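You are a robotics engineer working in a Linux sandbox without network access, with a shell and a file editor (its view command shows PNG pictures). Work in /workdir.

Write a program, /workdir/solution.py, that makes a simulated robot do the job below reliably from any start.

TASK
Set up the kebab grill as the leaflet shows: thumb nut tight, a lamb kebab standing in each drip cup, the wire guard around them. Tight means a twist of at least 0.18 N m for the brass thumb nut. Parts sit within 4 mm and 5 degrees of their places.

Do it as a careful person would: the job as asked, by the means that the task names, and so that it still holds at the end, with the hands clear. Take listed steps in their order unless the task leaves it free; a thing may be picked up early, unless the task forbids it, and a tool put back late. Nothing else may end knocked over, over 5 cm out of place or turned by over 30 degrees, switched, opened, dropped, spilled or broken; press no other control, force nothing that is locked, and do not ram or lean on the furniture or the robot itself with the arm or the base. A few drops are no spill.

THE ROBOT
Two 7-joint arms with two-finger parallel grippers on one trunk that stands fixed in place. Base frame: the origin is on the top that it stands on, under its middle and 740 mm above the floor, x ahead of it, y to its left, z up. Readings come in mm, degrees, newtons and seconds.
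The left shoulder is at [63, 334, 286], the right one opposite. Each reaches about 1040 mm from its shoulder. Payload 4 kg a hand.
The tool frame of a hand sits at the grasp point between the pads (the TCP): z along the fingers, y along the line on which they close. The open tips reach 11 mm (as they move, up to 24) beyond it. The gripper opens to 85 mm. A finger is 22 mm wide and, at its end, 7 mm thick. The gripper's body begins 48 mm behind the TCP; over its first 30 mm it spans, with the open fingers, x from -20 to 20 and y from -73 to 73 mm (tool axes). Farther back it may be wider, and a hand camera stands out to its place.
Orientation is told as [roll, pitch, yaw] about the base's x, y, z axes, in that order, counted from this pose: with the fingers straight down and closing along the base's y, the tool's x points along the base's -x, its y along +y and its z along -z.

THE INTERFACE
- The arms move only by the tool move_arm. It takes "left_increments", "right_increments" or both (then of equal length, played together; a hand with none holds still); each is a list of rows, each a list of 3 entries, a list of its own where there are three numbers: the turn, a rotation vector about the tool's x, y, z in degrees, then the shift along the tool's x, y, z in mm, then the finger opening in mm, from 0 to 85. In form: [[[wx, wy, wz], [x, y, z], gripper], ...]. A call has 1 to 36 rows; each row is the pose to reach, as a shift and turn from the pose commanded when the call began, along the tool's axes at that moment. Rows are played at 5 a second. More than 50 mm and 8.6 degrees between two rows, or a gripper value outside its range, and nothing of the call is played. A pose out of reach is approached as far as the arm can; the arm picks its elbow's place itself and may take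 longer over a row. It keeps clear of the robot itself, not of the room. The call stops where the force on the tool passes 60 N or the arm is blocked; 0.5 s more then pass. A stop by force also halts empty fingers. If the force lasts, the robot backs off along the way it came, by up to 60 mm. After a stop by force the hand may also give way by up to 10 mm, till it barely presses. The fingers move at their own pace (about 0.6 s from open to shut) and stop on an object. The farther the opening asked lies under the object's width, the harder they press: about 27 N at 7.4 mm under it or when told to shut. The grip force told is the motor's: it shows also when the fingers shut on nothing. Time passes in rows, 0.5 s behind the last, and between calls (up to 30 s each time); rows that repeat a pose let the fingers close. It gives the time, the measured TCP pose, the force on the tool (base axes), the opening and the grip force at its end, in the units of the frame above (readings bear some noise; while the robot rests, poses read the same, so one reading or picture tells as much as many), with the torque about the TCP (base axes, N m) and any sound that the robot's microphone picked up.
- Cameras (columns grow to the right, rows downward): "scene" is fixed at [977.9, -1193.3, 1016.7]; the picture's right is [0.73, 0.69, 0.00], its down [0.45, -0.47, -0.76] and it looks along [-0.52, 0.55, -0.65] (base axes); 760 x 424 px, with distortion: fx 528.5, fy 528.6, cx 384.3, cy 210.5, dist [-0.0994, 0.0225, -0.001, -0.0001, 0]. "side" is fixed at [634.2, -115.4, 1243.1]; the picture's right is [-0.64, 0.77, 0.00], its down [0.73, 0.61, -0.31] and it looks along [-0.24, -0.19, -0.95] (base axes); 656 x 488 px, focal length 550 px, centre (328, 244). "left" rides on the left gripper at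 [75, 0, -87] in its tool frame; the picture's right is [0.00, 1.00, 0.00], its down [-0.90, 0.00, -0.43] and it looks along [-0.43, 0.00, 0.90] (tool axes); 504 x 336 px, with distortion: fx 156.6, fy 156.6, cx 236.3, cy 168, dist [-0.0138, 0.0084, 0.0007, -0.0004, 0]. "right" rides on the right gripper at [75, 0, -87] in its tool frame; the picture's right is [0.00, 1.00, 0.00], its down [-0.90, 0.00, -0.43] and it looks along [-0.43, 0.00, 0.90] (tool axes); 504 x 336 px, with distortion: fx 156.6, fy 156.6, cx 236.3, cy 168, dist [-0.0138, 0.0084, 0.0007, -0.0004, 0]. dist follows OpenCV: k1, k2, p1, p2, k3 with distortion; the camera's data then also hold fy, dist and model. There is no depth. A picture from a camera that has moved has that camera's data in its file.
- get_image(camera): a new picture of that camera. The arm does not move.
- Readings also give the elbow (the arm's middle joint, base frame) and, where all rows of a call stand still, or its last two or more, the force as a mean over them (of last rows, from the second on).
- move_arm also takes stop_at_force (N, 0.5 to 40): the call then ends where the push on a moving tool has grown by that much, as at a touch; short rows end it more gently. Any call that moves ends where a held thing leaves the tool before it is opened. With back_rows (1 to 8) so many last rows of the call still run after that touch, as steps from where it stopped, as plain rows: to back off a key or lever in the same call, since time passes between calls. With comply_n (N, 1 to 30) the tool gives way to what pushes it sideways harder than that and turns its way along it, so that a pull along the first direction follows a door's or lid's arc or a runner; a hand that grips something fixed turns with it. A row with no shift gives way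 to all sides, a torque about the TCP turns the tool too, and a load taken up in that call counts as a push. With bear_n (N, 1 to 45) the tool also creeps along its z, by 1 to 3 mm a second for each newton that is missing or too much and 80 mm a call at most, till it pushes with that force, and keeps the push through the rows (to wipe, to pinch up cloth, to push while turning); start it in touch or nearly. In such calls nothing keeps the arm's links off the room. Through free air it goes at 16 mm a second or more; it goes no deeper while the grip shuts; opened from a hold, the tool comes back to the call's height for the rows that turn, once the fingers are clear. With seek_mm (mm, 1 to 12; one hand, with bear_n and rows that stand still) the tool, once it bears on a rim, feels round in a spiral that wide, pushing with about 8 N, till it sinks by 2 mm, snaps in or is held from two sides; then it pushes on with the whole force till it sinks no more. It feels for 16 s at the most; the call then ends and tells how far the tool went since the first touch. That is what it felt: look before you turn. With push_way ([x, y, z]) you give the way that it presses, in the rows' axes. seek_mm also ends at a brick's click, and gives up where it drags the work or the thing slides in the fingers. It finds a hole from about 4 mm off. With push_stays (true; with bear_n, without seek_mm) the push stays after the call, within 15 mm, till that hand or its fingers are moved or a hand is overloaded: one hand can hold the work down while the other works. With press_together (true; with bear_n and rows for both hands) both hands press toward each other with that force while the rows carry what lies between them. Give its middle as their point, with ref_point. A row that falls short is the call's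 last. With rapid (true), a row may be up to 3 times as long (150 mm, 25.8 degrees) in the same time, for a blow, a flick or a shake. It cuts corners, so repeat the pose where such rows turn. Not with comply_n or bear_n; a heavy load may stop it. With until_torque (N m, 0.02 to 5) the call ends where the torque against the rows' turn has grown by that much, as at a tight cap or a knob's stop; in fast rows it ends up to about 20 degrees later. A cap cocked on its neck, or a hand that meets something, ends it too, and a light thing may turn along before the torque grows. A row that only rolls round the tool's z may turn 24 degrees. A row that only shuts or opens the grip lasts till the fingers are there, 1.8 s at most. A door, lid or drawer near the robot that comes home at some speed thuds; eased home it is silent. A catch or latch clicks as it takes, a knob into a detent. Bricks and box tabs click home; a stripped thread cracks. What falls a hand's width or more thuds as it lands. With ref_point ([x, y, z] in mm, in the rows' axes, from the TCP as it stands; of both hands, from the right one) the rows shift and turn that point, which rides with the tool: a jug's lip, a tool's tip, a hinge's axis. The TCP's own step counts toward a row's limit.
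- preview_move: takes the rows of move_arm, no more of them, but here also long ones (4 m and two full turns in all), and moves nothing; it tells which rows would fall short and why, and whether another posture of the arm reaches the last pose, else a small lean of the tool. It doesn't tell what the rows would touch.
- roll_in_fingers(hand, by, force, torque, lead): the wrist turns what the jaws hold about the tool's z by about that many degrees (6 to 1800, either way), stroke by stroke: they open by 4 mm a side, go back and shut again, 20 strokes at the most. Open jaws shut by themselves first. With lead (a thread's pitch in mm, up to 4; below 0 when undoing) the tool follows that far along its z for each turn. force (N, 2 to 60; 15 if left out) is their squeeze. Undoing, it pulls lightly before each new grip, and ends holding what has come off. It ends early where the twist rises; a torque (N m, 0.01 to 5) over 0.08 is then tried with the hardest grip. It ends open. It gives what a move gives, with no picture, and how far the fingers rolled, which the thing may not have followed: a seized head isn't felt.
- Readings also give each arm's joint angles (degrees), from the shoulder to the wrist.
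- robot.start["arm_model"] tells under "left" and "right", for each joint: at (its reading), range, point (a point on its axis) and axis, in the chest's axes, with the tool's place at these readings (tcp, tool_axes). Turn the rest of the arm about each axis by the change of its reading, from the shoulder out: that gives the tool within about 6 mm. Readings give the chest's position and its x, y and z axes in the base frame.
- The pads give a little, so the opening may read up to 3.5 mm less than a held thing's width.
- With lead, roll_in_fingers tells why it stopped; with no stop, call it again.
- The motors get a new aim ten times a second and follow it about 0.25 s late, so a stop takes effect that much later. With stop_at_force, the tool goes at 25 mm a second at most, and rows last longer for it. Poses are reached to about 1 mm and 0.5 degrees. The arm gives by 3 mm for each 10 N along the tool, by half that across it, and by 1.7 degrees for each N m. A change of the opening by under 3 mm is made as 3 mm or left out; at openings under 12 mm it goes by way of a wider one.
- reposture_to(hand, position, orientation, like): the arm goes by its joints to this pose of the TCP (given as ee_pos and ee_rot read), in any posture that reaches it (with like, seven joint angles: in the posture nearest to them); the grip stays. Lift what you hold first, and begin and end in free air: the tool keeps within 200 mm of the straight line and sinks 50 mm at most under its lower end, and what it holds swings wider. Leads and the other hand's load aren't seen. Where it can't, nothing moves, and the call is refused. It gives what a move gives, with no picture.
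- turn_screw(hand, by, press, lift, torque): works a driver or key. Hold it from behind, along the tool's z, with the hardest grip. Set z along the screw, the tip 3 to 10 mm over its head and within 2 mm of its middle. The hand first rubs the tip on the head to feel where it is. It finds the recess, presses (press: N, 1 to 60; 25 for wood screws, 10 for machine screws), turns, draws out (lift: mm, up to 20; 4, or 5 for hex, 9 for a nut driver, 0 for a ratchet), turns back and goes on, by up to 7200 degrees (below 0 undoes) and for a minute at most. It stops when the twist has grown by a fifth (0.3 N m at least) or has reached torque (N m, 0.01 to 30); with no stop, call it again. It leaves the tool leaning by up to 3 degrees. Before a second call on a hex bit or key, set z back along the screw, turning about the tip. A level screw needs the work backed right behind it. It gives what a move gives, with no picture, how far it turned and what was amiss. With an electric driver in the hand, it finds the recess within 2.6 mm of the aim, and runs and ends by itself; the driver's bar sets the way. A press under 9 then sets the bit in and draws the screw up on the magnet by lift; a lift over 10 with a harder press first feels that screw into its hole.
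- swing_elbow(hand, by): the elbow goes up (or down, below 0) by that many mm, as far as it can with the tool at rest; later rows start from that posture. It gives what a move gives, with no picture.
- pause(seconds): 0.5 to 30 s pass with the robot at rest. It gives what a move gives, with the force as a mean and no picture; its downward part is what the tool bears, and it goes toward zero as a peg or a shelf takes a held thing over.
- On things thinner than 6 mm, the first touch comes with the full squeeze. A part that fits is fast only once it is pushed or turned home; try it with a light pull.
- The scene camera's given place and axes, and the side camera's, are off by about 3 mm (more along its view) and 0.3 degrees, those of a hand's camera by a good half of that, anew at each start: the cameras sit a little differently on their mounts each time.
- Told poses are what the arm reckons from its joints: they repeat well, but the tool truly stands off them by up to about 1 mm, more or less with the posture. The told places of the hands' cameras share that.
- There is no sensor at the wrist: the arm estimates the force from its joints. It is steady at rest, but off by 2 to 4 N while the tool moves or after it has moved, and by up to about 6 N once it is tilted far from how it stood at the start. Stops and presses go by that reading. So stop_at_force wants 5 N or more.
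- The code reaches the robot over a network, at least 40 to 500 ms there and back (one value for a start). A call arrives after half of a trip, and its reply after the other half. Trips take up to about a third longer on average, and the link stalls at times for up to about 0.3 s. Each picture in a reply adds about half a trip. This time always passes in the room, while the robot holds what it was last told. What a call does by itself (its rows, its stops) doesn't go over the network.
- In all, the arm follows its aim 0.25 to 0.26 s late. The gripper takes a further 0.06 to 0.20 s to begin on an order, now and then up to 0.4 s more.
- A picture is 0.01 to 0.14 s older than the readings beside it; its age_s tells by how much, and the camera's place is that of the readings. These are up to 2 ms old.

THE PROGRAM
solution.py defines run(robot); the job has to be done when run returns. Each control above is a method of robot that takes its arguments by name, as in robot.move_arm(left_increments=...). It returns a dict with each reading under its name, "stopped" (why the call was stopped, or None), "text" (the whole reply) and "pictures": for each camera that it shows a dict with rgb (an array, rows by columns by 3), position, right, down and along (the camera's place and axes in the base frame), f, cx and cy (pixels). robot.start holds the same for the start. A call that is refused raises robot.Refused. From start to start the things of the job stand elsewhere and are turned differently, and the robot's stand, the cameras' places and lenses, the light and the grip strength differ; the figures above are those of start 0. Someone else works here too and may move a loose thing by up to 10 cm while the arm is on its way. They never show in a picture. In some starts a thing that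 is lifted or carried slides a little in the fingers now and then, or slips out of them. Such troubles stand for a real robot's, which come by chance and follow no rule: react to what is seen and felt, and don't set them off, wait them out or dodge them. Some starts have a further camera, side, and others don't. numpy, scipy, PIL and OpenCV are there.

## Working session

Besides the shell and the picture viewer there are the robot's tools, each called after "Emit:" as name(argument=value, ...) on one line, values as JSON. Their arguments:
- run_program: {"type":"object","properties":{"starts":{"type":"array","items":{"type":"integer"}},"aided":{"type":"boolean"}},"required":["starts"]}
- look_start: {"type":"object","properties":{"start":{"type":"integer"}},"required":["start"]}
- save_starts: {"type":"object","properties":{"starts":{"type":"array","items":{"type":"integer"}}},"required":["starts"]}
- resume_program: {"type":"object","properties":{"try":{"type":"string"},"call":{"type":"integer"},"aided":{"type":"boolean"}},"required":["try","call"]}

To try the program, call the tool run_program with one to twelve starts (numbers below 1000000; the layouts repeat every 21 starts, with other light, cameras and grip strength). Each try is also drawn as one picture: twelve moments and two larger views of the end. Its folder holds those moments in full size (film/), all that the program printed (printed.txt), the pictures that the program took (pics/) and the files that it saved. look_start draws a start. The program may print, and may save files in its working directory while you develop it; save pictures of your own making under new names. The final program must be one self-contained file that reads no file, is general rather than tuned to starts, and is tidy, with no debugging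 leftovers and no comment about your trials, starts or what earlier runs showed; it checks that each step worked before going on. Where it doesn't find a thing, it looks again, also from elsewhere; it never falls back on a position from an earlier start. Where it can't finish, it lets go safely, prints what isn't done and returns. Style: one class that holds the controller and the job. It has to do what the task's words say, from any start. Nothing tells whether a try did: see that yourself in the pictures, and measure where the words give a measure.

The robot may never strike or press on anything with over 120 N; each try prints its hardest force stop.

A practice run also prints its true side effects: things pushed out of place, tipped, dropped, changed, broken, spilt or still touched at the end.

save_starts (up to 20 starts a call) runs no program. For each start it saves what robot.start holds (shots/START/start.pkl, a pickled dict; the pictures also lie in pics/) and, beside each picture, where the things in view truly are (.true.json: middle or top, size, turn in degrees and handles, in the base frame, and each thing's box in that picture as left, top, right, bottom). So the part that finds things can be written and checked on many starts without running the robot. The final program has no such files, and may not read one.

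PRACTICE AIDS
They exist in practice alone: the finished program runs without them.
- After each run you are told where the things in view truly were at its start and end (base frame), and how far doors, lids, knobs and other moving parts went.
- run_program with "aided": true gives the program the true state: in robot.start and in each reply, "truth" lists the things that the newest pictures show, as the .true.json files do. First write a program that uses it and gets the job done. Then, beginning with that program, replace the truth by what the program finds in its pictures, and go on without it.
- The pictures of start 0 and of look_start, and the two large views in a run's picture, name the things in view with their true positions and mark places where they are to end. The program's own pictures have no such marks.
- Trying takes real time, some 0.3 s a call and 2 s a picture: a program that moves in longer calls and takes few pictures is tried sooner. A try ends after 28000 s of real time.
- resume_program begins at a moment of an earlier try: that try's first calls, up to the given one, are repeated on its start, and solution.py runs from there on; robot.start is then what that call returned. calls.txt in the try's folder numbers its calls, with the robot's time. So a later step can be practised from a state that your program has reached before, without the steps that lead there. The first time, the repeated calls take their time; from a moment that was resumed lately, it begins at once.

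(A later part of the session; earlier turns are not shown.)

```bash
cd /workdir && cat dev/src/2_plan.py; cat tmp/t19.py; cat tmp/exp.py; ls; ls tries 2>/dev/null | tail
```

```text
    # ---------------------------------------------------------------- planning grips

    def part_posts(self, part):
        foot, axis = part.pose[:3, 3], part.pose[:3, 2]
        lean = np.hypot(*axis[:2])
        posts = []
        for radius, low, high in SHAPES[part.kind]:
            count = int(lean * (high - low) / 10) + 1
            for along in low + (np.arange(count) + .5) * (high - low) / count:
                x, y, z = foot + along * axis
                half = (high - low) / count / 2
                posts.append((x, y, radius + half * lean / 2, -1., z + half * abs(axis[2]) + radius * lean))
        if part.kind == 'guard':
            posts += [(*(foot + side * 104 * part.pose[:3, 0])[:2], 19., -1., foot[2] + 148) for side in (-1, 1)]
        return posts

    def posts(self, hand, skip=None, moving=False):
        """Everything that stands about, as upright cylinders (x, y, radius, from, to)."""
        posts = self.robot_posts(hand, moving) + self.unknown
        if self.grill is not None:
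            x, y = self.grill[:2]
            posts += [(x, y, BASE_RADIUS, -1., PLATE_Z - 6), (x, y, 8.5, -1., 178.), (x, y, 3., -1., STUD_Z)]
            posts += [(*seat[:2], 21., -1., SEAT_Z) for seat in self.seats(self.grill, self.front)]
        for part in self.parts:
            if part is not skip and not any(part is load for load in self.load.values()):
                posts += self.part_posts(part)
        return posts

    @classmethod
    def seats(cls, grill, front):
        return grill[..., None, :] + SEAT_CIRCLE * cls.flat(np.add.outer(front, np.arange(SEATS) * 360 / SEATS))

    def floor(self, points, grow=0.):
        """The height of the top under the given points, or of the board, the rack or the plate on it."""
        height = np.zeros(points.shape[:-1])
        for slab, half, top in ((self.board, BOARD_HALF, BOARD_Z), (self.rack, RACK_HALF, RACK_Z)):
            if slab is not None:
                x, y, _ = np.moveaxis((points - slab[:3, 3]) @ slab[:3, :3], -1, 0)
                height = np.where((abs(x) < half[0] + grow) & (abs(y) < half[1] + grow), top, height)
        if self.grill is not None:
            x, y, _ = np.moveaxis(points - self.grill, -1, 0)
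            height = np.where(np.hypot(x, y) < PLATE_RADIUS + grow, PLATE_Z, height)
        return height

    def sunk(self, poses, points, grow=0.):
        """For each pose, how deep the lowest of the points is under the floor."""
        body = self.apply(poses, points)
        return (self.floor(body, grow) - body[..., 2]).max(axis=-1)

    def grip_frame(self, kind, tilt, rise=0.):
        """The tool in a part's frame, the camera toward x, leaning by `tilt`."""
        grip, angle = GRIPS[kind], np.radians(max(abs(tilt), .01))
        middle, slope = (grip.length - rise) / 2, np.tan(angle)
        corner = -(max(-middle / slope, middle * slope - 2 * PAD_HALF / np.cos(angle)) + middle * slope) / 2
        tip = [np.copysign(1, tilt) * (corner - PAD_HALF * np.cos(angle)), 0., grip.low + rise + PAD_HALF * np.sin(angle)]
        axes = self.facing(0., tilt)
        return self.frame(tip - self.tip_reach(grip.width) * axes[:, 2], axes)

    def alike(self, kind, pose):
        """The poses at which a part looks the same as at `pose`."""
        poses = pose @ self.frame(axes=self.spin(np.arange(0., 360., 180. if kind == 'guard' else 10.)))
        if kind == 'tube' and pose[2, 2] < .5:
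            return np.r_[poses, poses @ self.frame(130 * UP, self.turn([180., 0., 0.]))]
        return poses

    def usual_grips(self, kind):
        """The ways to hold an upright part; the guard is held by its top band, between two kebabs and off its tabs."""
        usual, spots = GRIPS[kind], [np.eye(4)]
        if kind == 'guard':
            spots = [self.frame(GUARD_RADIUS * self.flat(angle), self.spin(angle + side))
                     for angle in (np.arange(SEATS) + .5) * 360 / SEATS - 90 for side in (-90, 90) if abs(self.wrap(angle, 180.)) > 25]
        return [Item(cost=.08 * abs(abs(tilt) - abs(usual.tilts[0])) + rise + (tilt < 0), local=spot @ self.grip_frame(kind, tilt, rise),
                     gap=usual.gap, width=usual.width, shut=usual.shut, pivot=usual.low, tilt=tilt, odd=False)
                for spot in spots for tilt in usual.tilts for rise in ((0.,) if kind == 'guard' else (0., 2.5))]

    def odd_grips(self, part, zones, cramped=False):
        """For each of the zones of a part as it lies, and each tilt of the tool, the grip with the longest contact.
        In a cramped spot the fingers open less, and the hand leans sideways."""
        solid, poses = [(0., 0., *drum) for drum in SHAPES[part.kind]], self.alike(part.kind, part.pose)[:36]
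        rolls, more = ([-2, 0, 2, 16, 18, 20], 10.) if cramped else ([0, 18], 18.)
        poses = poses[(abs(poses[:, 2, 1]).argmin() + np.array(rolls)) % len(poses)]
        sides, depths = (grid.ravel() for grid in np.meshgrid(np.linspace(-9., 9., 9), [1.5, 3., 4.5, 6.5, 10., 15.]))
        grips = {}
        for low, high, width in zones:
            tip, pivot, meat = self.tip_reach(width), (low + high) / 2, part.kind == 'kebab' and width > 20
            floor = self.floor(self.apply(part.pose, pivot * UP[None]), -3.)[0] + 1.5
            shut, spread = (np.vstack([self.box_points(box, 8.) for box in self.finger_boxes(gap)]) for gap in (width + 4, width + more))
            touched = np.stack(np.meshgrid([-2., 0., 2.], [0.], np.arange(low + .5, high)), -1).reshape(-1, 3)
            for pose, tilt in itertools.product(poses, np.arange(-180., 180., 15. if meat else 7.5)):
                axes = self.facing(0., tilt)
                if pose[2, :3] @ axes[:, 2] > -.3:
                    continue
                frames = self.frame(pivot * UP - np.c_[sides, 0 * sides, tip - depths] @ axes.T, axes)
                x, _, z = np.moveaxis(self.apply(np.linalg.inv(frames), touched), -1, 0)
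                contact = ((abs(x) < PAD_HALF - 1) & (z < tip - 1) & (z > tip - 36)).sum(axis=1) / 3
                costs = .5 * np.maximum(10 - contact, 0) + 3 * (1 - contact / (high - low)) + .05 * abs(sides) + .05 * abs(depths - 6)
                for index in np.argsort(costs):
                    way = self.shifted(frames[index], np.multiply.outer([0., 12., 24.], pose[2, :3]))
                    fingers = np.vstack([self.apply(way[0], shut), *self.apply(way, spread)])
                    if contact[index] > 3 and self.apply(pose, fingers)[:, 2].min() > floor and self.distance(fingers[None], solid) > 1:
                        droops = part.kind == 'kebab' and not meat and not -50 < tilt < 65
                        grips[low, tilt, index] = Item(
                            cost=costs[index] + meat * (10 + abs(pivot - 90) / 15) + 20 * droops, local=frames[index], gap=width + more,
                            width=width, shut=None if meat else max(GRIPS[part.kind].shut, width - 6.5), pivot=pivot, tilt=tilt, odd=True)
                        break
        return list(grips.values())

    def onward_grips(self, part):
        """The grips with which a part can go straight to its place. A kebab's tip has to be in the camera's sight."""
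        if part.kind == 'kebab' and not self.stands('kebab', part.pose):
            return [Item(**dict(vars(grip), cost=grip.cost + .2 * max(abs(grip.tilt) - 45, 0) + 5 * (grip.tilt < 50)))
                    for grip in self.odd_grips(part, ZONES['kebab'][:1]) if -50 < grip.tilt < 65]
        return [grip for grip in self.usual_grips(part.kind) if part.pose[2, 2] > .5 and not (part.kind == 'guard' and grip.tilt)]

    def rate(self, hand, poses, lifts, points, posts):
        """How well the tool can come straight down to each pose; under 0 it can't."""
        way = self.shifted(poses[:, None], np.multiply.outer(lifts, UP))
        slack = self.posture(hand, way).slack.min(axis=1)
        score = np.where(slack < 0, slack - 50, slack)
        good = np.flatnonzero(slack >= 0)
        if len(good):
            room = self.clearance(hand, way[good].reshape(-1, 4, 4), points, posts).reshape(len(good), -1).min(axis=1)
            room = np.where(self.sunk(poses[good], points, 3.) > -1., -5., room)
            score[good] = np.minimum(np.minimum(slack[good], 12.), room - 2) + .05 * (
                np.minimum(slack[good], 30.) + np.minimum(room, 30.)) * (room > 2)
        return score

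    def best_pick(self, hand, part, grip):
        """The best side to take a part from, and its rating; a side that has failed is a last choice."""
        poses = self.alike(part.kind, part.pose) @ grip.local
        score = self.rate(hand, poses, [0., 20., 45., 75.], self.hand_points(grip.gap, grip.width), self.posts(hand, part))
        score -= 8 * abs(poses[:, 2, 1]) * (score > 8)
        for miss in self.misses:
            again = (np.linalg.norm(poses[:, :3, 3] - miss[:3, 3], axis=1) < 25) & (abs(poses[:, :3, 1] @ miss[:3, 1]) > .85)
            score[again & (score > 0) & (poses[:, :3, 2] @ miss[:3, 2] > .9)] /= 10
        return score.max(), poses[score.argmax()]

    def best_put(self, hand, part, grip, goal):
        """The best side to put a part down from, and its rating. On a stopover it may fall the last bit.
        A kebab had better be in reach high over its place, too, where it passes the others."""
        poses, posts = goal.poses @ grip.local, np.array(self.posts(hand, part))
        points, fall = self.hand_points(grip.width + goal.spread, grip.width), 0.
        if not goal.final:
            fall = np.clip(self.sunk(poses, self.box_points([(-11, 11), (-40, 40), (0, self.tip_reach(grip.width))], 99.)) + 2, 0, 9)
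            poses = self.shifted(poses, fall[:, None] * UP)
        else:
            apart = np.hypot(*(posts[:, :2] - goal.pose[:2, 3]).T)
            under = apart < PLATE_RADIUS if part.kind == 'guard' else (apart < 5) & (posts[:, 2] > 15)
            posts[under, 4] = np.minimum(posts[under, 4], goal.pose[2, 3] - 12)
        score = self.rate(hand, poses, np.linspace(0., goal.drop, 4), points, posts) * (1 - fall / 30)
        if goal.final and part.kind == 'kebab':
            score *= np.clip(1 + self.posture(hand, self.shifted(poses, 200 * UP)).slack / 20, .2, 1.)
        return score.max(), poses[score.argmax()]

    def plan(self, part, grips, goals, hands=HANDS, routed=True):
        """The best hand, grip and two tool poses that take a part to one of the goals, or None."""
        best = None
        for grip, hand in itertools.product(sorted(grips, key=lambda grip: grip.cost), hands):
            take = None
            for goal in goals:
                if best is not None and best.score > min(15., 1.1 * (take or 15.) + 1.5) - grip.cost - goal.cost:
                    continue
                take, pick = self.best_pick(hand, part, grip) if take is None else (take, pick)
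                if take < 0:
                    break
                leave, put = self.best_put(hand, part, grip, goal)
                plan = Item(score=min(take, leave) + .1 * max(take, leave) - grip.cost - goal.cost,
                            part=part, hand=hand, grip=grip, goal=goal, pick=pick, put=put, grips=grips)
                if leave >= 0 and (best is None or plan.score > best.score) and (not routed or self.connects(plan)):
                    best = plan
        return best

    def connects(self, plan):
        """Whether there is a way from the pick to the put."""
        points = np.vstack([self.hand_points(plan.grip.width), self.apply(np.linalg.inv(plan.grip.local), self.part_points(plan.part.kind))])
        return self.route(plan.hand, self.shifted(plan.pick, 75 * UP), self.shifted(plan.put, plan.goal.drop * UP),
                          points, self.posts(plan.hand, plan.part)) is not None

    def goal(self, kind, seat=None, cost=0.):
        """The place of a part on the grill."""
        place = PLACES[kind]
        foot = self.grill if seat is None else self.seats(self.grill, self.front)[seat]
        if kind == 'kebab':
            foot = self.cups[seat].pose[:3, 3] * [1, 1, 0]
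        pose = self.frame(foot + place.z * UP, self.spin(self.front + 90))
        return Item(pose=pose, poses=pose[None] if kind == 'guard' else self.alike(kind, pose), drop=place.drop,
                    entry=place.entry, spread=12., seat=seat, cost=cost, final=True)

    def goals(self, kind):
        """The free places for a kind of part; of the seats, those near a shoulder come first, and those that gave trouble last."""
        if kind not in ('cup', 'kebab'):
            return [self.goal(kind)]
        seats, taken = self.seats(self.grill, self.front), [part.seat for part in self.parts if part.placed and part.kind == kind]
        order = np.argsort(np.min([np.linalg.norm(seats - spot, axis=1) for spot in self.shoulder.values()], axis=0))
        order = sorted(order, key=lambda seat: self.balked.count((kind, seat)))
        return [self.goal(kind, seat, 2. * rank) for rank, seat in enumerate(seat for seat in order if seat not in taken)]

    def resting(self, kind, spots, headings, tilt):
        """Poses of a part that rests on the floor with its middle over the spots, tilted toward the headings."""
        axes = self.spin(headings) @ self.turn([0., tilt, 0.])
        poses = self.frame(spots - SHAPES[kind][-1][2] / 2 * axes[..., 2], axes)
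        return self.shifted(poses, self.sunk(poses, self.part_points(kind))[..., None] * UP)

    def free_poses(self, part):
        """Poses on free level spots, upright or for a kebab lying; first those near, on the board and off the edge."""
        back, right, left = self.area
        spots = self.grid((back + 40, right + 40), (self.grill[0] + 150, left - 40), 50.).reshape(-1, 1, 3)
        costs = (np.linalg.norm(spots - (self.middle(part) + self.grill) / 2, axis=-1) - 100 * (self.floor(spots) == BOARD_Z)
                 + 2 * np.maximum(spots[..., 0] - self.grill[0] - 70, 0))
        headings, tilt = (np.arange(0., 360., 45.), 90.) if part.kind == 'kebab' else (np.zeros(1), 0.)
        poses = self.resting(part.kind, spots[costs.ravel().argsort()], headings, tilt).reshape(-1, 4, 4)
        body = self.apply(poses, self.part_points(part.kind))
        level = np.ptp(np.c_[self.floor(body, 15.), self.floor(body, -15.)], axis=1) == 0
        return poses[level & (self.distance(body, self.posts(HANDS[0], part)) > 35) & (self.floor(body).max(axis=1) <= BOARD_Z)]

    def stopovers(self, part, goals):
        """A few free spots from which a hand can take the part on to one of the goals."""
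        start, stops, grips = part.pose, [], None
        for part.pose in self.free_poses(part)[:80]:
            if all(np.linalg.norm(stop.pose[:3, 3] - part.pose[:3, 3]) > 80 for stop in stops) and len(stops) < 7:
                grips = grips or self.onward_grips(part)
                plan = self.plan(part, grips, goals, routed=False)
                if plan and plan.score > 2:
                    stops.append(Item(pose=part.pose, spot=self.middle(part) * [1, 1, 0], cost=4 + len(stops) / 2 - plan.score / 4))
        part.pose = start
        return stops

    def relay(self, part, goals):
        """A plan that sets a part down in the open and more upright, so that another grip can take it on."""
        kind, stops, headings = part.kind, self.stopovers(part, goals), np.arange(0., 360., 10.)
        self.tried.append(self.middle(part))
        for cramped in (False, True):
            grips = self.odd_grips(part, ZONES[kind], cramped) + (self.usual_grips(kind) if part.pose[2, 2] > .5 else [])
            for tilts in RESTS[kind]:
                plan = self.plan(part, grips, [
                    Item(poses=self.alike(kind, stop.pose) if kind == 'kebab' else
                         np.concatenate([self.resting(kind, stop.spot, headings, side) for side in {tilt, -tilt}]),
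                         drop=45., spread=40. if kind == 'cup' else 20., cost=stop.cost + .12 * (tilt - tilts[0]), final=False)
                    for tilt in tilts for stop in stops if tilt < 100 or not any(np.hypot(*(stop.spot - spot)[:2]) < 40 for spot in self.tried)])
                if plan:
                    return plan
        return None

    def choose(self, kind):
        """The plan for the next part of a kind: what has fallen comes first. Failing a direct way, the part goes
        to a stopover, and failing that, a small part that is in the way does."""
        goals, plans = self.goals(kind), []
        parts = sorted(self.loose(kind), key=lambda part: not part.fallen)
        for part in parts:
            plan = self.plan(part, self.onward_grips(part), goals)
            if part.fallen and (plan is None or plan.score < -8):
                plan = self.relay(part, goals) or plan
            plans += [plan] if plan else []
            if plan and (part.fallen or plan.score > 9):
                return plan
        for part in parts:
            plans = plans or [plan for plan in [not part.fallen and self.relay(part, goals)] if plan]
        for other in self.beside(self.middle(parts[0])):
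            if other.kind != kind and other.kind in ('ring', 'cap', 'nut', 'cup'):
                plans = plans or [plan for plan in [self.relay(other, self.goals(other.kind))] if plan]
        if not plans:
            raise RuntimeError(f'no hand gets a grip on a {kind}')
        return max(plans, key=lambda plan: plan.score)
from r import *
for d in sorted(glob.glob('/workdir/runs/04[02]_*')+glob.glob('/workdir/runs/039_*')):
    o=[]
    for f in sorted(glob.glob(d+'/*_lift_kebab.pkl')):
        D=pickle.load(open(f,'rb')); c=list(D['pictures'])[0]
        o.append(f"{c[0]}{D[c+'_grasp_force']:.0f}/{D[c+'_opening']:.1f}")
    g=''
    for f in sorted(glob.glob(d+'/*_sight_[cn][au][pt].pkl'))[:3]:
        D=pickle.load(open(f,'rb')); c=list(D['pictures'])[0]; g+=f" {c[0]}{D[c+'_grasp_force']:.0f}"
    print(d[14:],g,'|',' '.join(o))
"""python tmp/exp.py body.py : a solution.py that runs body(A) from the start"""
import sys,subprocess
subprocess.run(['python','/workdir/dev/build.py'])
s=open('/workdir/solution.py').read()+'\n'+open(sys.argv[1]).read()+'''
def run(robot):
    body(KebabGrill(robot))
'''
open('/workdir/solution.py','w').write(s)
dev
log.txt
pics
runs
shots
solution.py
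start0
tmp
```

```bash
cd /workdir && ls runs | tail -20; for d in runs/043_*; do echo $d; cat $d/printed.txt | head -30; done; cd tmp; python t19.py
```

```text
041_start47
041_start5
042_start105
042_start106
042_start107
042_start108
042_start109
042_start110
042_start111
042_start112
042_start113
042_start114
042_start115
042_start116
043_start107
043_start110
043_start116
043_start47
043_start48
043_start60
runs/043_start107
[ 381. -128.] r (7,)  23/11.1| 22/11.1| 22/11.1| 23/11.1
[ 321. -133.] r (12.6, 9.5, 6.4)  5/13.7 24/13.2| 5/13.7 21/13.2| 5/13.7 21/13.2| 5/13.7 21/13.2
[ 262. -127.] l (13.6, 10.5, 7.4)  1/14.1 14/13.7 22/11.5| 0/13.7 5/12.4 24/11.5| 0/13.7 5/12.4 24/11.5| 0/13.7 6/12.0 22/11.5
[ 210. -135.] l (11.6, 8.5, 5.4)  10/13.7 22/12.4| 40/12.4| 0/21.2 24/12.4| 5/12.8 22/12.4
[359. -84.] r (12.6, 9.5, 6.4)  5/13.7 21/13.2| 5/13.7 21/13.2| 4/13.7 21/13.2| 4/13.7 21/13.2
runs/043_start110
[381. 173.] l (7,)  25/12.9| 25/12.9| 24/12.9| 24/12.9
[321. 167.] l (12.6, 9.5, 6.4)  0/12.9 13/11.9 26/11.9| 0/12.9 11/12.5 25/11.9| 0/12.9 14/11.9 26/11.9| 0/12.9 12/12.5 26/11.9
[260. 173.] l (13.6, 10.5, 7.4)  1/13.9 12/13.5 29/13.2| 1/13.9 15/13.2| 2/13.9 12/13.2 25/13.2| 0/14.5 13/13.2 24/13.2
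[210. 165.] l (11.6, 8.5, 5.4)  8/13.2 23/12.9| 8/13.2 23/12.9| 8/13.2 23/12.9| 8/13.2 22/12.9
[359. 216.] l (12.6, 9.5, 6.4)  4/13.5 16/13.2| 4/13.5 16/13.2| 4/13.5 17/13.2| 4/13.5 16/13.2
runs/043_start116
[381. 372.] l (7,)  27/12.8| 28/12.8| 23/12.8| 24/12.8
[321. 368.] l (12.6, 9.5, 6.4)  2/13.3 16/12.5| 1/13.3 14/12.8 29/12.5| 3/13.3 15/12.5| 1/13.3 14/12.8 29/12.5
[260. 373.] l (13.6, 10.5, 7.4)  2/13.9 12/13.6 25/13.3| 0/14.5 12/13.6 23/12.8| 1/13.9 12/13.3 22/12.8| 0/13.9 10/13.3 23/12.8
[209. 365.] l (11.6, 8.5, 5.4)  6/13.6 22/13.3| 7/13.6 22/13.3| 7/13.6 23/13.3| 7/13.6 23/13.3
[360. 416.] l (12.6, 9.5, 6.4)  4/13.6 19/13.3| 4/13.6 19/13.3| 4/13.6 19/13.3| 4/13.6 19/13.3
runs/043_start47
[381. 172.] l (7,)  30/12.8| 31/12.8| 31/12.8| 31/12.8
[321. 167.] l (12.6, 9.5, 6.4)  3/13.4 16/13.1| 4/13.4 15/13.1| 3/13.4 15/13.1| 3/13.4 14/13.1
[260. 173.] l (13.6, 10.5, 7.4)  3/14.1 12/13.4 31/13.1| 1/14.4 13/13.1 31/13.1| 1/14.4 13/13.1 31/13.1| 1/14.4 13/13.4 31/13.1
[209. 165.] r (11.6, 8.5, 5.4)  8/13.4 19/13.1| 8/13.4 20/13.1| 8/13.4 19/13.1| 8/13.4 19/13.1
[360. 215.] l (12.6, 9.5, 6.4)  5/14.1 16/13.1| 3/13.4 17/13.1| 3/13.4 16/13.1| 4/14.1 17/13.1
runs/043_start48
[ 381. -129.] r (7,)  26/12.5| 25/12.5| 24/12.5| 25/12.5
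[ 322. -132.] r (12.6, 9.5, 6.4)  4/13.7 17/13.2| 5/13.7 20/13.2| 4/13.7 20/13.2| 5/13.7 18/13.2
[ 261. -127.] l (13.6, 10.5, 7.4)  1/13.9 15/13.7| 2/13.9 14/13.2| 2/13.9 14/13.2 20/11.5| 0/13.7 7/12.0 24/11.5
[ 208. -135.] l (11.6, 8.5, 5.4)  7/13.9 25/13.2| 8/13.9 25/13.2| 8/13.9 26/13.2| 8/13.7 26/13.2
[358. -83.] r (12.6, 9.5, 6.4)  5/13.7 21/13.2| 5/13.7 21/13.2| 5/13.7 21/13.2| 5/13.7 21/13.2
runs/043_start60
[381. -79.] r (7,)  16/13.3| 13/13.3| 14/13.3| 14/13.3
[322. -83.] l (12.6, 9.5, 6.4)  2/13.5 8/13.3 14/13.3| 3/13.5 9/13.3 14/13.3| 2/13.5 9/13.3 14/13.3| 2/13.5 9/13.3 14/13.3
[261. -77.] l (13.6, 10.5, 7.4)  2/14.3 7/13.5 13/13.3| 1/14.0 8/13.5 14/13.3| 1/14.0 7/13.5 14/13.3| 1/14.0 7/13.5 14/13.3
[208. -85.] l (11.6, 8.5, 5.4)  4/14.0 12/13.5 25/13.3| 5/13.5 11/13.5 25/13.3| 3/13.5 13/13.3 25/13.3| 4/14.0 13/13.3 25/12.7
[359. -34.] r (12.6, 9.5, 6.4)  2/13.5 9/13.3 14/13.3| 3/13.5 9/13.3 14/13.3| 3/13.5 9/13.3 14/13.3| 2/13.5 9/13.3 14/13.3
039_start21  r35 r35 r34 | r19/13.3 l20/13.3 r19/13.3 l20/13.3 r20/13.3 l20/12.9 r20/13.3
039_start26  l26 r26 r26 | l15/13.2 l16/13.2 l15/13.2 l15/13.2 l15/13.2 l15/13.2 l15/13.2
039_start31  r29 r29 r28 | r29/12.8 r29/12.8 r29/12.8 l29/12.8 r28/12.5 r29/12.8 r28/12.8
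039_start32  l41 l40 r41 | l24/12.8 l24/12.8 l24/12.8 l22/13.2 l24/12.8 l24/12.8 l23/13.2
039_start34  r28 r29 r28 | r20/13.2 r18/13.2 r17/12.9 l18/13.2
039_start35  r26 r26 r26 | r17/13.1 l15/13.1 r16/13.1 l15/13.1 r15/13.1 r16/13.1 r15/13.1
039_start36  r44 r43 r44 | r25/13.3 r27/12.9 r26/13.3 r23/13.3 r25/12.9 r23/13.3 r26/12.9
039_start37  l34 l34 l33 | l20/13.2 l19/13.2 l18/13.2 l19/13.2 l18/13.2 l18/13.2 l19/13.2
039_start38  r25 r26 r26 | r26/12.8 r26/13.3 r19/13.3 r25/12.8 r26/12.8 r18/13.3 r19/13.3
039_start39  r42 r43 r43 | l24/12.8 r24/13.2 l23/12.8 r24/12.8 l24/12.8 r25/13.2 l24/12.8
039_start40  r32 r32 r31 | r32/12.9 l31/12.9 r20/12.3 l32/12.9 r32/12.9 l32/12.9 r20/12.0
039_start9  r41 r42 r42 | r23/12.9 r24/12.9 r24/13.3 l23/13.3
040_start24  l39 l40 r40 | l23/13.1 l23/12.8 l22/12.8 l24/13.1 l20/12.1 l22/13.1 l24/12.8 l23/12.8
040_start29  r39 r40 r39 | r27/12.8 l7/25.3 l28/12.8 r28/12.8 r26/12.8 l27/13.1 r24/12.5 r27/12.8 r26/12.8
040_start43  r28 r27 r27 | l11/25.1 l15/13.3 r15/13.3 r16/13.3 r15/13.3 r16/13.3 r16/13.3 r16/13.3
040_start44  r33 r33 r33 | r33/12.8 l32/12.8 r29/12.8 l20/12.5 r11/23.2 l23/12.5 r33/12.8 l20/12.5 r21/12.5
040_start46  r34 r35 r35 | r21/13.2 r22/13.2 r21/13.2 r21/13.2 l21/12.8 r21/13.2 r20/13.2 r20/13.2
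040_start47  l30 r31 r31 | l31/12.5 l31/12.5 l31/12.8 l31/12.8 l31/12.8 l31/12.8 l31/12.8
040_start48  r42 r43 r43 | r32/12.7 l30/12.7 r7/25.7 l31/12.7 r26/12.7 l30/12.7 r26/12.7 l25/12.5 r26/12.5
040_start49  r38 r38 r38 | r22/12.8 r22/13.3 r23/13.3 r22/13.3 r22/13.3 l20/13.3 r21/12.8 r22/13.3
040_start51  r44 r45 r45 | r25/12.9 r27/12.9 r27/13.2 r24/12.9 l25/12.9 r24/13.2 r27/12.9 r26/12.9 r15/23.7 l26/12.9
040_start54  l34 l34 l34 | l20/13.2 l20/13.2 l19/13.2 l19/13.2 l14/24.8 l18/13.2 l19/13.2 l20/13.2 l20/12.8
040_start55  r30 r30 r30 | r21/13.3 r22/13.3 r22/13.3 r22/13.3 l20/13.3 r22/12.7 r22/13.3 r21/12.7
040_start60  r24 r25 r25 | l14/12.7 r14/13.3 l13/13.3 r14/13.3 l15/13.3 r14/13.3 r14/13.3 r8/24.4 r14/13.3 r15/13.3
042_start105  r30 r30 r30 | r18/13.3 l18/13.3 r18/13.3 l18/13.3 r18/13.3 l18/13.3 r18/13.3
042_start106  r33 r33 r34 | r18/13.3 r19/13.3 r19/13.3 r19/13.3 r19/13.3 r19/13.3 r19/12.9
042_start107  r43 r42 r43 | r26/12.0 l26/12.0 r24/12.0 l23/11.1 r27/12.4 l25/11.1 r25/11.5
042_start108  l40 l41 r40 | l23/12.7 l24/13.3 l24/13.3 l24/12.7 l23/13.3 l25/12.7 l24/13.3
042_start109  r26 r26 r25 | r22/13.2 r18/13.2 r18/13.2 r18/13.2 r17/13.2 r18/13.2 r18/13.2
042_start110  l43 r44 r44 | l25/12.9 l24/12.5 l25/12.9 l25/12.9 l25/12.9 l25/12.9 l26/12.9
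042_start111  r42 r42 r42 | r23/13.3 l23/13.3 r24/13.0 l25/13.3 r25/13.3 l25/13.0 r24/13.0
042_start112  r40 r41 r41 | r22/12.5 l22/12.8 r22/12.8 l23/12.8 r23/12.8 l22/12.8 r23/12.8
042_start113  r29 r29 r28 | r15/13.2 l15/13.2 r17/13.2 l16/13.2 r16/13.2 l16/13.2 r16/13.2
042_start114  r28 r27 r28 | r16/13.1 r15/13.1 r16/13.1 l15/13.1 r16/13.1 r16/13.1 r17/13.1
042_start115  r31 r30 r31 | r17/13.2 r16/13.2 r16/13.2 r16/13.2 r16/13.2 r17/13.2 r17/13.2
042_start116  l38 l39 r38 | l27/12.8 l30/12.8 l27/12.8 l24/12.8 l28/12.8 l22/12.5 l28/12.8
```

```bash
cd /workdir && cat dev/src/3_vision.py dev/src/4_find.py dev/src/6_scene.py
```

```text
    # ---------------------------------------------------------------- pictures

    def view_of(self, picture, camera):
        """A picture with its lens and its place. That of a hand's camera is reckoned from the tool's pose, so that both agree."""
        axes = np.array([picture['right'], picture['down'], picture['along']], float).T
        left, _, right = np.linalg.svd(axes)
        view = Item(camera=camera, rgb=np.asarray(picture['rgb'], np.float32),
                    told=self.frame(picture['position'], left @ right),
                    focal=np.array([picture['f'], picture.get('fy', picture['f'])]),
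                    centre=np.array([picture['cx'], picture['cy']]) - .5,
                    dist=np.array(picture.get('dist', [0.] * 5), float))
        if camera in HANDS:
            view.tool, view.gap = self.pose(camera), self.now[camera + '_opening']
            view.told[:3, 3] = self.apply(view.tool, CAMERA[None])[0]
        view.pose = view.told @ self.mount.get(camera, np.eye(4))
        return view

    @staticmethod
    def lens(view, local):
        """Pixels of points given in the camera's frame; those out of its field land far outside."""
        depth = np.maximum(local[..., 2], 1e-3)
        x, y = np.clip(local[..., 0] / depth, -2.5, 2.5), np.clip(local[..., 1] / depth, -2.5, 2.5)
        k1, k2, p1, p2, k3 = view.dist
        square = x * x + y * y
        scale = 1 + square * (k1 + square * (k2 + square * k3))
        bent = np.stack([x * scale + 2 * p1 * x * y + p2 * (square + 2 * x * x),
                         y * scale + 2 * p2 * x * y + p1 * (square + 2 * y * y)], -1)
        field = 1.3 * np.sum((np.array(view.rgb.shape[1::-1]) / 2 / view.focal) ** 2)
        return np.where((square < field)[..., None], bent * view.focal + view.centre, -99.)

    @classmethod
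    def project(cls, view, points):
        return cls.lens(view, (points - view.pose[:3, 3]) @ view.pose[:3, :3])

    @staticmethod
    def on_level(view, pixels, height):
        """Where the rays of the pixels meet a level plane."""
        matrix = np.diag([*view.focal, 1.])
        matrix[:2, 2] = view.centre
        plain = cv2.undistortPoints(np.asarray(pixels, float).reshape(-1, 1, 2), matrix, view.dist)[:, 0]
        rays = np.c_[plain, np.ones(len(plain))] @ view.pose[:3, :3].T
        return view.pose[:3, 3] + rays * (height - view.pose[2, 3]) / np.minimum(rays[:, 2:], -1e-3)

    @staticmethod
    def sample(image, pixels):
        """The image between its pixels; 0 outside."""
        spots = pixels.reshape(-1, 2).astype(np.float32)
        grid = np.zeros((-(-len(spots) // 512), 512, 2), np.float32)
        grid.reshape(-1, 2)[:len(spots)] = spots
        values = cv2.remap(image, grid, None, cv2.INTER_LINEAR)
        return values.reshape((-1,) + image.shape[2:])[:len(spots)].reshape(pixels.shape[:-1] + image.shape[2:])

    @staticmethod
    def blur(image, sigma):
        return cv2.GaussianBlur(image, (0, 0), sigma)

    @staticmethod
    def climb(score, start, spread, rounds=14, count=120):
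        """Maximise a function of many trial vectors at once by narrowing random trials."""
        chance = np.random.default_rng(0)
        middle, spread = np.array(start, float), np.diag(np.square(np.array(spread, float)))
        best, top = middle, -np.inf
        for _ in range(rounds):
            trials = chance.multivariate_normal(middle, spread, count, method='eigh')
            trials[0], trials[1] = middle, best
            values = score(trials)
            elite = trials[np.argsort(values)[-count // 8:]]
            best, top = elite[-1], values.max()
            spread = .3 * spread + .7 * (elite - middle).T @ (elite - middle) / len(elite)
            middle = elite.mean(axis=0)
        return best, top

    def snap(self, camera):
        self.now = {**self.now, **self.robot.get_image(camera=camera)}
        return self.view_of(self.now['pictures'][camera], camera)

    def in_sight(self, view):
        """1 for the pixels that the fingers don't cover, else 0."""
        if not hasattr(view, 'sight'):
            view.sight = np.ones(view.rgb.shape[:2], np.float32)
            if view.camera in HANDS:
                for box in self.finger_boxes(np.clip(view.gap, 0, 85)):
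                    pixels = self.project(view, self.apply(view.tool, self.box_points(box, 4.)))
                    pixels = pixels[pixels[:, 0] > -99].round().astype(np.int32)
                    cv2.fillConvexPoly(view.sight, cv2.convexHull(pixels), 0.)
            view.sight = cv2.erode(view.sight, np.ones((3, 3)), borderValue=0)
        return view.sight

    def viewpoints(self, target, distance, hands, heading, slant, side):
        """Hands and poses from which their cameras look down on `target`, the best first."""
        headings, tilts, rays = (grid.ravel() for grid in np.meshgrid(
            np.arange(0., 360., 15.), [-25., -10., 5., 20., 35.], [0., 12., 22.]))
        axes = self.facing(headings, tilts)
        ray = (axes @ np.c_[-np.sin(np.radians(rays)), 0 * rays, np.cos(np.radians(rays))][..., None])[..., 0]
        poses = self.frame(target - distance * ray - axes @ CAMERA, axes)
        cost = .3 * abs(np.degrees(np.arccos(np.clip(-ray[:, 2], -1, 1))) - slant) + .1 * abs(rays - 12) + .03 * abs(tilts)
        if heading is not None:
            cost += .15 * abs(self.wrap(headings - heading, 180.))
        if side is not None:
            cost += .15 * abs(self.wrap(self.bearing(-ray) - side))
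        spots = []
        for hand in hands:
            score = self.rate(hand, self.shifted(poses, -15 * UP), [0.], self.body_points(hand), self.posts(hand))
            roll = abs(self.posture(hand, poses).roll - self.posture(hand, self.aim[hand]).roll)
            merit = score - cost - .015 * roll + 3 * (hand == self.busy)
            spots += [Item(merit=merit[index], hand=hand, pose=poses[index]) for index in np.flatnonzero(score > 0)]
        return sorted(spots, key=lambda spot: -spot.merit)

    def look(self, target, distance, hands=HANDS, heading=None, slant=0., side=None):
        """A list with a picture of `target` from a hand's camera; empty if no hand gets there.
        The camera keeps near the line of `heading`, and looks down at `slant` from `side`."""
        for spot in self.viewpoints(target, distance, hands, heading, slant, side)[:20:4]:
            if self.travel(spot.hand, spot.pose):
                return [self.snap(spot.hand)]
        return []
    # ---------------------------------------------------------------- finding the grill

    @classmethod
    def hue(cls, view, name):
        """How much each pixel looks like the named stuff."""
        if not hasattr(view, name):
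            red, green, blue = np.moveaxis(cls.blur(view.rgb, .6), -1, 0)
            if name == 'orange':
                value = np.clip((red - blue) / (red + 12) - .45, 0, .3) / .3 * (green > .25 * red) * (green < .68 * red)
            elif name == 'brass':
                value = np.minimum((red + green) / 2 - blue, 2 * (green - blue)) / (green + 40)
            elif name == 'seat':
                shine = green - .3 * red - .4 * blue
                value = np.tanh((shine - cls.blur(shine, 2.5)) / (.3 * cls.blur(green, 4.) + 5))
            elif name == 'meat':
                value = np.clip((red - green) / (red + 12) - .35, 0, .2) / .2 * (green < 1.15 * blue + 4)
            elif name == 'pale':
                value = np.tanh(2 * np.log((red + green + 20) / (np.median(red + green) + 20)) - 8 * np.maximum(blue / (red + 5) - .85, 0))
            elif name == 'black':
                value = np.clip((1.15 * np.median(red) - red) / (.5 * np.median(red)), 0, 1)
            elif name == 'green':
                value = np.clip((green - red) / (green + 12) * 4 + .3, 0, 1) * (green > blue)
            elif name == 'steel':
                value = np.log(blue + 12)
            elif name == 'warmth':
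                value = (red - blue) / (red + blue + 20)
            else:
                value = np.log(red + green + blue + 30)
            setattr(view, name, value.astype(np.float32))
        return getattr(view, name)

    def spot_grill(self, views, middle=(450., 0.), reach=(450., 1100.)):
        """The likeliest place of the base, an orange rim round a dark plate, and how well it shows."""
        grid = self.grid(np.subtract(middle[:2], reach), np.add(middle[:2], reach), 10.).reshape(-1, 1, 3)
        around = self.flat(np.arange(0., 360., 15.))
        total = np.zeros(len(grid))
        for view in views:
            orange = self.blur(self.hue(view, 'orange'), 1.)
            rim, plate, outside = (self.sample(orange, self.project(view, grid + radius * around + z * UP)).mean(axis=1)
                                   for radius, z in ((102., 36.), (42., PLATE_Z), (150., 20.)))
            total += np.maximum(rim - plate - outside, 0)
        return grid[total.argmax(), 0], total.max()

    def seat_score(self, view, seats):
        """How well a brass ring shows at each of the given seats."""
        rings = seats[..., None, :] + SEAT_RADIUS * self.flat(np.arange(0., 360., 12.)) + SEAT_Z * UP
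        return self.sample(self.hue(view, 'seat') * self.in_sight(view), self.project(view, rings)).mean(axis=-1)

    def fit_seats(self, views, spread, start=None):
        """The middle of the ring of seats, the bearing of one of them and how well they show."""
        free, start = [seat for seat in range(SEATS) if seat not in self.cups], self.grill if start is None else start
        base = np.linalg.inv(self.frame(self.grill, self.spin(self.front)))

        def score(trials):
            grills, fronts = start + trials * [1, 1, 0], self.front + trials[:, 2]
            total = -.01 * ((trials / spread) ** 2).sum(axis=1)
            for view in views:
                if free:
                    total += self.seat_score(view, self.seats(grills, fronts)[:, free]).sum(axis=1) / len(views)
                for cup in self.cups.values():
                    total += self.match(view, 'cup', self.frame(grills, self.spin(fronts)) @ base @ cup.pose, .7) / len(views)
            return total

        best, top = self.climb(score, np.zeros(3), spread, 12, 80 if spread[0] < 5 else 400)
        return start + best * [1, 1, 0], self.front + self.wrap(best[2], 360 / SEATS), top

    def track(self, views):
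        """Follow the base and what is on it, for it is light and easily moved. Returns how far it went."""
        views = [view for view in self.witnesses(views, self.grill + PLATE_Z * UP, 3) if self.sights(view, self.grill) > .2] or views[:1]
        grill, front, shows = self.fit_seats(views, [2., 2., 1.])
        if shows < 1.8:
            near = self.fit_seats(views, [12., 12., 8.])
            far = self.fit_seats(views, [12., 12., 15.], self.spot_grill(views, self.grill, 140.)[0])
            wide = far if far[2] > max(near[2] + .5, shows + .8, 1.6) else near
            caps = [part.pose for part in self.parts if part.kind == 'cap' and part.placed]
            if wide[2] > shows + .3 and all(self.shows(views, 'cap', self.shifted(cap, wide[0] - self.grill))
                                            > self.shows(views, 'cap', cap) + .15 for cap in caps):
                grill, front, shows = wide
        if shows < 1.:
            return 0.
        change = self.frame(grill, self.spin(front)) @ np.linalg.inv(self.frame(self.grill, self.spin(self.front)))
        for part in self.parts:
            part.pose = change @ part.pose if part.placed else part.pose
        went = np.linalg.norm(grill - self.grill) + abs(front - self.front)
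        self.grill, self.front = grill, front
        return went

    def seen_seats(self, view, seats):
        """Each seat where the picture has it, and how well it shows."""
        fits = [self.climb(lambda trials: self.seat_score(view, np.c_[trials, 0 * trials[:, 0]]), seat[:2], [1., 1.], 7, 48)
                for seat in seats]
        return np.array([[*best, 0.] for best, _ in fits]), np.array([top for _, top in fits])

    def calibrate(self, hand, views):
        """Find how the hand's camera sits on its mount from pictures of the seats, the wrist turned between them."""
        marks = []
        for view in views:
            seats, shows = self.seen_seats(view, self.seats(*self.fit_seats([view], [2., 2., 1.5])[:2]))
            good = shows > .7 * np.median(shows)
            marks.append((view, good, self.project(view, seats[good] + SEAT_Z * UP)))

        def misfit(guess):
            mount = self.frame(guess[:3], self.turn(guess[3:6]))
            seats = self.seats(self.grill + [*guess[6:8], 0.], self.front + guess[8]) + SEAT_Z * UP
            errors = [self.lens(view, self.apply(np.linalg.inv(view.told @ mount), seats[good])) - pixels
                      for view, good, pixels in marks]
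            return np.concatenate([np.vstack(errors).ravel() / .3, guess[:3] / 1.5, guess[3:6] / .15])

        result = optimize.least_squares(misfit, np.zeros(9), loss='soft_l1')
        best = result.x
        self.mount[hand] = self.frame(best[:3], self.turn(best[3:6]))
        self.grill, self.front = self.grill + [*best[6:8], 0.], self.front + best[8]

    # ---------------------------------------------------------------- knowing the scene

    def find_grill(self, views):
        """Spot the base from afar, then find its seats from above."""
        for _ in range(3):
            self.grill = self.spot_grill(views)[0]
            self.area = self.area or (self.grill[0] - 150, self.grill[1] - 560, self.grill[1] + 560)
            above = self.look(self.grill + PLATE_Z * UP, 340., heading=0.)
            if above:
                self.grill, self.front, shows = self.fit_seats(above, [15., 15., 15.], self.spot_grill(above, self.grill, 160.)[0])
                if shows > 1.4:
                    return
            for hand in HANDS:
                self.rest(hand)
            views = [self.snap(camera) for camera in self.robot.start['pictures']]
            self.area = None
        raise RuntimeError('the base of the grill was not found')

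    def check_camera(self, hand):
        """Calibrate a hand's camera over the seats; once more if the base is moved meanwhile."""
        for _ in range(3):
            offset, views = (self.grill - self.shoulder[hand]) * [1, 1, 0], []
            radius, azimuth = np.linalg.norm(offset), self.bearing(offset)
            spot = self.shoulder[hand] * [1, 1, 0] + np.clip(radius, 270, 580) * self.flat(azimuth) + 255 * UP
            for spin in (-120, -40, 40, 120) if radius < 760 else ():
                if self.travel(hand, self.frame(spot, self.facing(azimuth + spin))):
                    views.append(self.snap(hand))
                    if self.track(views[-1:]) > 12:
                        break
            else:
                return self.calibrate(hand, views) if len(views) > 2 else None

    def survey(self):
        """Look over the top on both sides of the grill and note all loose parts."""
        views = []
        for index, y in enumerate((-490., -330., -170., 170., 330., 490.)[::1 if self.busy == 'right' else -1]):
            for x in (-70., 110.)[::(-1) ** index]:
                views += self.look(self.grill + [x, y, 0.], 350., heading=0.)
        grid = self.grid(self.grill + [-260, -660, 0], self.grill + [270, 660, 0])
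        self.board = self.find_board(views, grid)
        tall = self.view_rack(self.find_kebabs(views, grid)) + self.find_guard(views, grid)
        self.note(tall + self.find_small(views, grid, [part.pose[:3, 3] for part in tall]) + self.find_tube(views, grid))
        self.track(self.look(self.grill + PLATE_Z * UP, 340., heading=0.))
        self.unknown = []
        self.hunt(views, grid)

    def look_round(self, point):
        """Pictures from four spots round a point, for tall things hide each other."""
        spots = point * [1, 1, 0] + np.array([[-45, -75, 0], [45, -75, 0], [45, 75, 0], [-45, 75, 0]])
        return [view for spot in spots for view in self.look(spot, 350., heading=0.)]

    def view_rack(self, kebabs):
        """All the kebabs that stand in the rack with the given ones."""
        if not kebabs:
            return []
        feet = np.array([part.pose[:3, 3] for part in sorted(kebabs, key=lambda part: -part.score)])
        feet = feet[np.linalg.norm(feet - feet[0], axis=1) < 200]
        middle = (feet.min(axis=0) + feet.max(axis=0)) / 2
        views = self.look_round(middle)
        return self.in_rack(self.find_kebabs(views, self.grid(middle - 170, middle + 170)) if views else kebabs)

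    def in_rack(self, kebabs):
        """Those of the kebabs that stand in a hole. If many of them don't, it is the rack that is elsewhere."""
        def holes(part):
            return np.linalg.norm(self.apply(self.rack, HOLES) - part.pose[:3, 3] * [1, 1, 0], axis=1).min() < 18

        if len(kebabs) > 1 and (self.rack is None or sum(not holes(part) for part in kebabs) > 1):
            self.rack = self.fit_rack(kebabs)
        return [part for part in kebabs if self.rack is None or holes(part)]

    def note(self, found):
        """Add parts to the scene, the clearest first, unless enough of their kind or another one is there."""
        for part in sorted(found, key=lambda part: -part.score):
            if self.missing(part.kind) and self.apart(part, self.parts):
                self.parts.append(part)
                x, y, _ = self.middle(part)
                self.area = (min(self.area[0], x), min(self.area[1], y), max(self.area[2], y))

    def search(self, point):
        """Look round a point: follow the base, strike out what is gone and hunt for what is missing."""
        views, grid = self.look_round(point), self.grid(point - 280, point + 280)
        if self.track(views) > 3:
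            self.track(self.look(self.grill + PLATE_Z * UP, 340., heading=0.))
        for part in sorted(self.parts, key=lambda part: part.kind != 'kebab'):
            seen = [view for view in self.witnesses(views, self.middle(part)) if self.sights(view, self.middle(part)) > .3]
            if len(seen) > 1 and not self.still_there(part, seen):
                self.forget(part)
        if self.missing('kebab') and views:
            self.note(self.in_rack(self.find_kebabs(views, grid)))
        for kind, find in (('tube', self.find_tube), ('guard', self.find_guard)):
            self.note(find(views, grid) if self.missing(kind) else [])
        self.hunt(views, grid)

    def still_there(self, part, views):
        """Whether pictures from afar show a part where it is taken to be; if not, a close one decides."""
        kind = part.kind
        covered = kind == 'cup' and any(other.kind == 'kebab' and other.placed and other.seat == part.seat for other in self.parts)
        if part.placed and (covered or kind not in ('cup', 'kebab')) or self.appears(part, views):
            return True
        if part.placed:
            return self.seated(part)
        close = self.look(self.top(part), 260., slant=20. * (kind == 'kebab'))
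        return not close or self.appears(part, close)

    def appears(self, part, views):
        if part.kind == 'kebab' and self.stands('kebab', part.pose):
            return self.fit_handle(views, self.shifted(self.frame(part.pose[:3, 3]), 180 * (part.pose[:3, 2] - UP)))[1] > .5
        pose = self.fit(views, part.kind, part.pose, 2 * np.eye(6)[:2], .7, 6, 48)[0]
        return max(self.shows([view], part.kind, pose) for view in views) > (.5 if part.placed else .33)

    def hunt(self, views, grid):
        """Find the small parts and the kebabs that are missing, whichever way they lie."""
        for kinds in (('kebab',), ('cup', 'cap', 'ring'), ('nut',)):
            spots = self.suspects(kinds[0], views, grid) if views and any(map(self.missing, kinds)) else []
            guesses = [self.guess(kinds, self.witnesses(views, spot, 3 + (kinds == ('kebab',))), spot, 3) for spot in spots
                       if self.witnesses(views, spot) and abs(spot[0] - self.grill[0]) < 320
                       and self.distance(spot[None, None], self.fixed_posts()) > -10]
            guesses = [part for part in guesses if part.score > .2 and self.apart(part, self.parts)]
            found, centre = [], grid.mean(axis=(0, 1))
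            for rough in sorted(guesses, key=lambda part: np.linalg.norm(self.middle(part) - centre) / 1500 - part.score)[:4]:
                if any(map(self.missing, kinds)) and self.apart(rough, found):
                    found.append(self.inspect(kinds, rough))
                    self.note([part for part in found[-1:] if part.score > .5])
            self.note([part for part in found if part.score > .33])

    def guess(self, kinds, views, point, keep):
        views = [self.unhidden(view) for view in views] if kinds == ('kebab',) else views
        fits = [self.part(kind, *self.fit_anyhow(views, kind, point, keep)) for kind in kinds if self.missing(kind)]
        return max(fits, key=lambda part: part.score)

    def inspect(self, kinds, rough):
        """A roughly known part as it shows from three sides."""
        point = self.middle(rough)
        distance, slant = (260., 25. + 15 * (rough.pose[2, 2] > .7)) if rough.kind == 'kebab' else (190., 25.)
        self.parts.append(rough)
        try:
            views = [view for side in (0., 120., 240.) for view in self.look(point, distance, slant=slant, side=side)]
        finally:
            self.forget(rough)
        part = self.guess(kinds, views, point, 5) if len(views) > 1 else rough
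        part.fallen = True
        return part

    def apart(self, part, others):
        return all(np.linalg.norm(self.middle(part) - self.middle(other)) > 22 for other in others)

    @staticmethod
    def middle(part):
        return part.pose[:3, 3] + SHAPES[part.kind][-1][2] / 2 * part.pose[:3, 2]

    def top(self, part):
        return self.middle(part) + max(part.pose[2, 2] * SHAPES[part.kind][-1][2] / 2, 10.) * UP

    def wanted(self, kind):
        """How many parts of a kind are still to be placed."""
        return (SEATS if kind in ('cup', 'kebab') else 1) - sum(part.placed and part.kind == kind for part in self.parts)

    def loose(self, kind):
        return sorted((part for part in self.parts if part.kind == kind and not part.placed), key=lambda part: -part.score)

    def beside(self, point):
        """The loose parts close to a point, the nearest first."""
        parts = sorted((part for part in self.parts if not part.placed), key=lambda part: np.linalg.norm(self.middle(part) - point))
        return [part for part in parts if np.linalg.norm(self.middle(part) - point) < 70]

    def missing(self, kind):
        return self.wanted(kind) > len(self.loose(kind))

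    def forget(self, part):
        self.parts = [other for other in self.parts if other is not part]
        self.cups = {seat: cup for seat, cup in self.cups.items() if cup is not part}

    def examine(self, part, views):
        """Fit a part anew in close pictures; they have to show it."""
        kind = part.kind
        if kind != 'tube' and not self.stands(kind, part.pose):
            part.pose = self.fit(views, kind, part.pose, np.diag([1.5, 1.5, 0., 0., 0., 1.5])[[0, 1, 5]], .5)[0]
            shows = self.shows(views, kind, part.pose) > .22
        elif kind == 'kebab':
            part.pose, score = self.fit_handle(views, part.pose)
            shows = score > .45
        else:
            if kind == 'guard':
                part.pose = self.fit_guard(views, part.pose, 3.)[0]
            else:
                part.pose = self.refit(views, kind, part.pose, 3., 2. if kind == 'tube' else 12.)[0]
            if part.pose[2, 2] > .9:
                self.level(part, views)
            shows = all(self.shows([view], kind, part.pose) > (.3 if view.pose[:3, 2] @ part.pose[:3, 2] < -.85 else .15) for view in views)
        if not shows:
            raise RuntimeError(f'the {kind} is not where it was seen')

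    def shows(self, views, kind, pose):
        return sum(self.measure(kind, pose)(view, kind, pose[None], .7)[0] for view in views) / len(views)

    def level(self, part, views):
        """Take a part to stand flat, unless the pictures clearly have it leaning on something."""
        pose = self.nudged(part.pose, MARKS[part.kind].rims[0][1], np.r_[0., 0., 0., self.swing(part.pose[:3, 2], UP)])
        radius = SHAPES[part.kind][0][0]
        floors = {float(self.floor(pose[:3, 3], grow)) for grow in (-radius - 2, radius + 8 * (part.kind == 'cap') + 2)}
        flats = [self.fit(views, part.kind, self.shifted(pose, (floor - pose[2, 3]) * UP), np.eye(6)[:2] * 2, 0., 8, 48)[0]
                 for floor in floors]
        flat = max(flats, key=lambda flat: self.shows(views, part.kind, flat))
        doubt = .3 if part.kind in ('tube', 'guard') else .12 if len(floors) == 1 and not part.fallen else .06
        doubt += .04 * max(self.sunk(part.pose[None], self.part_points(part.kind), -3.)[0] - 1.5, 0.)
        if self.shows(views, part.kind, flat) > self.shows(views, part.kind, part.pose) - doubt:
            part.pose = flat
```

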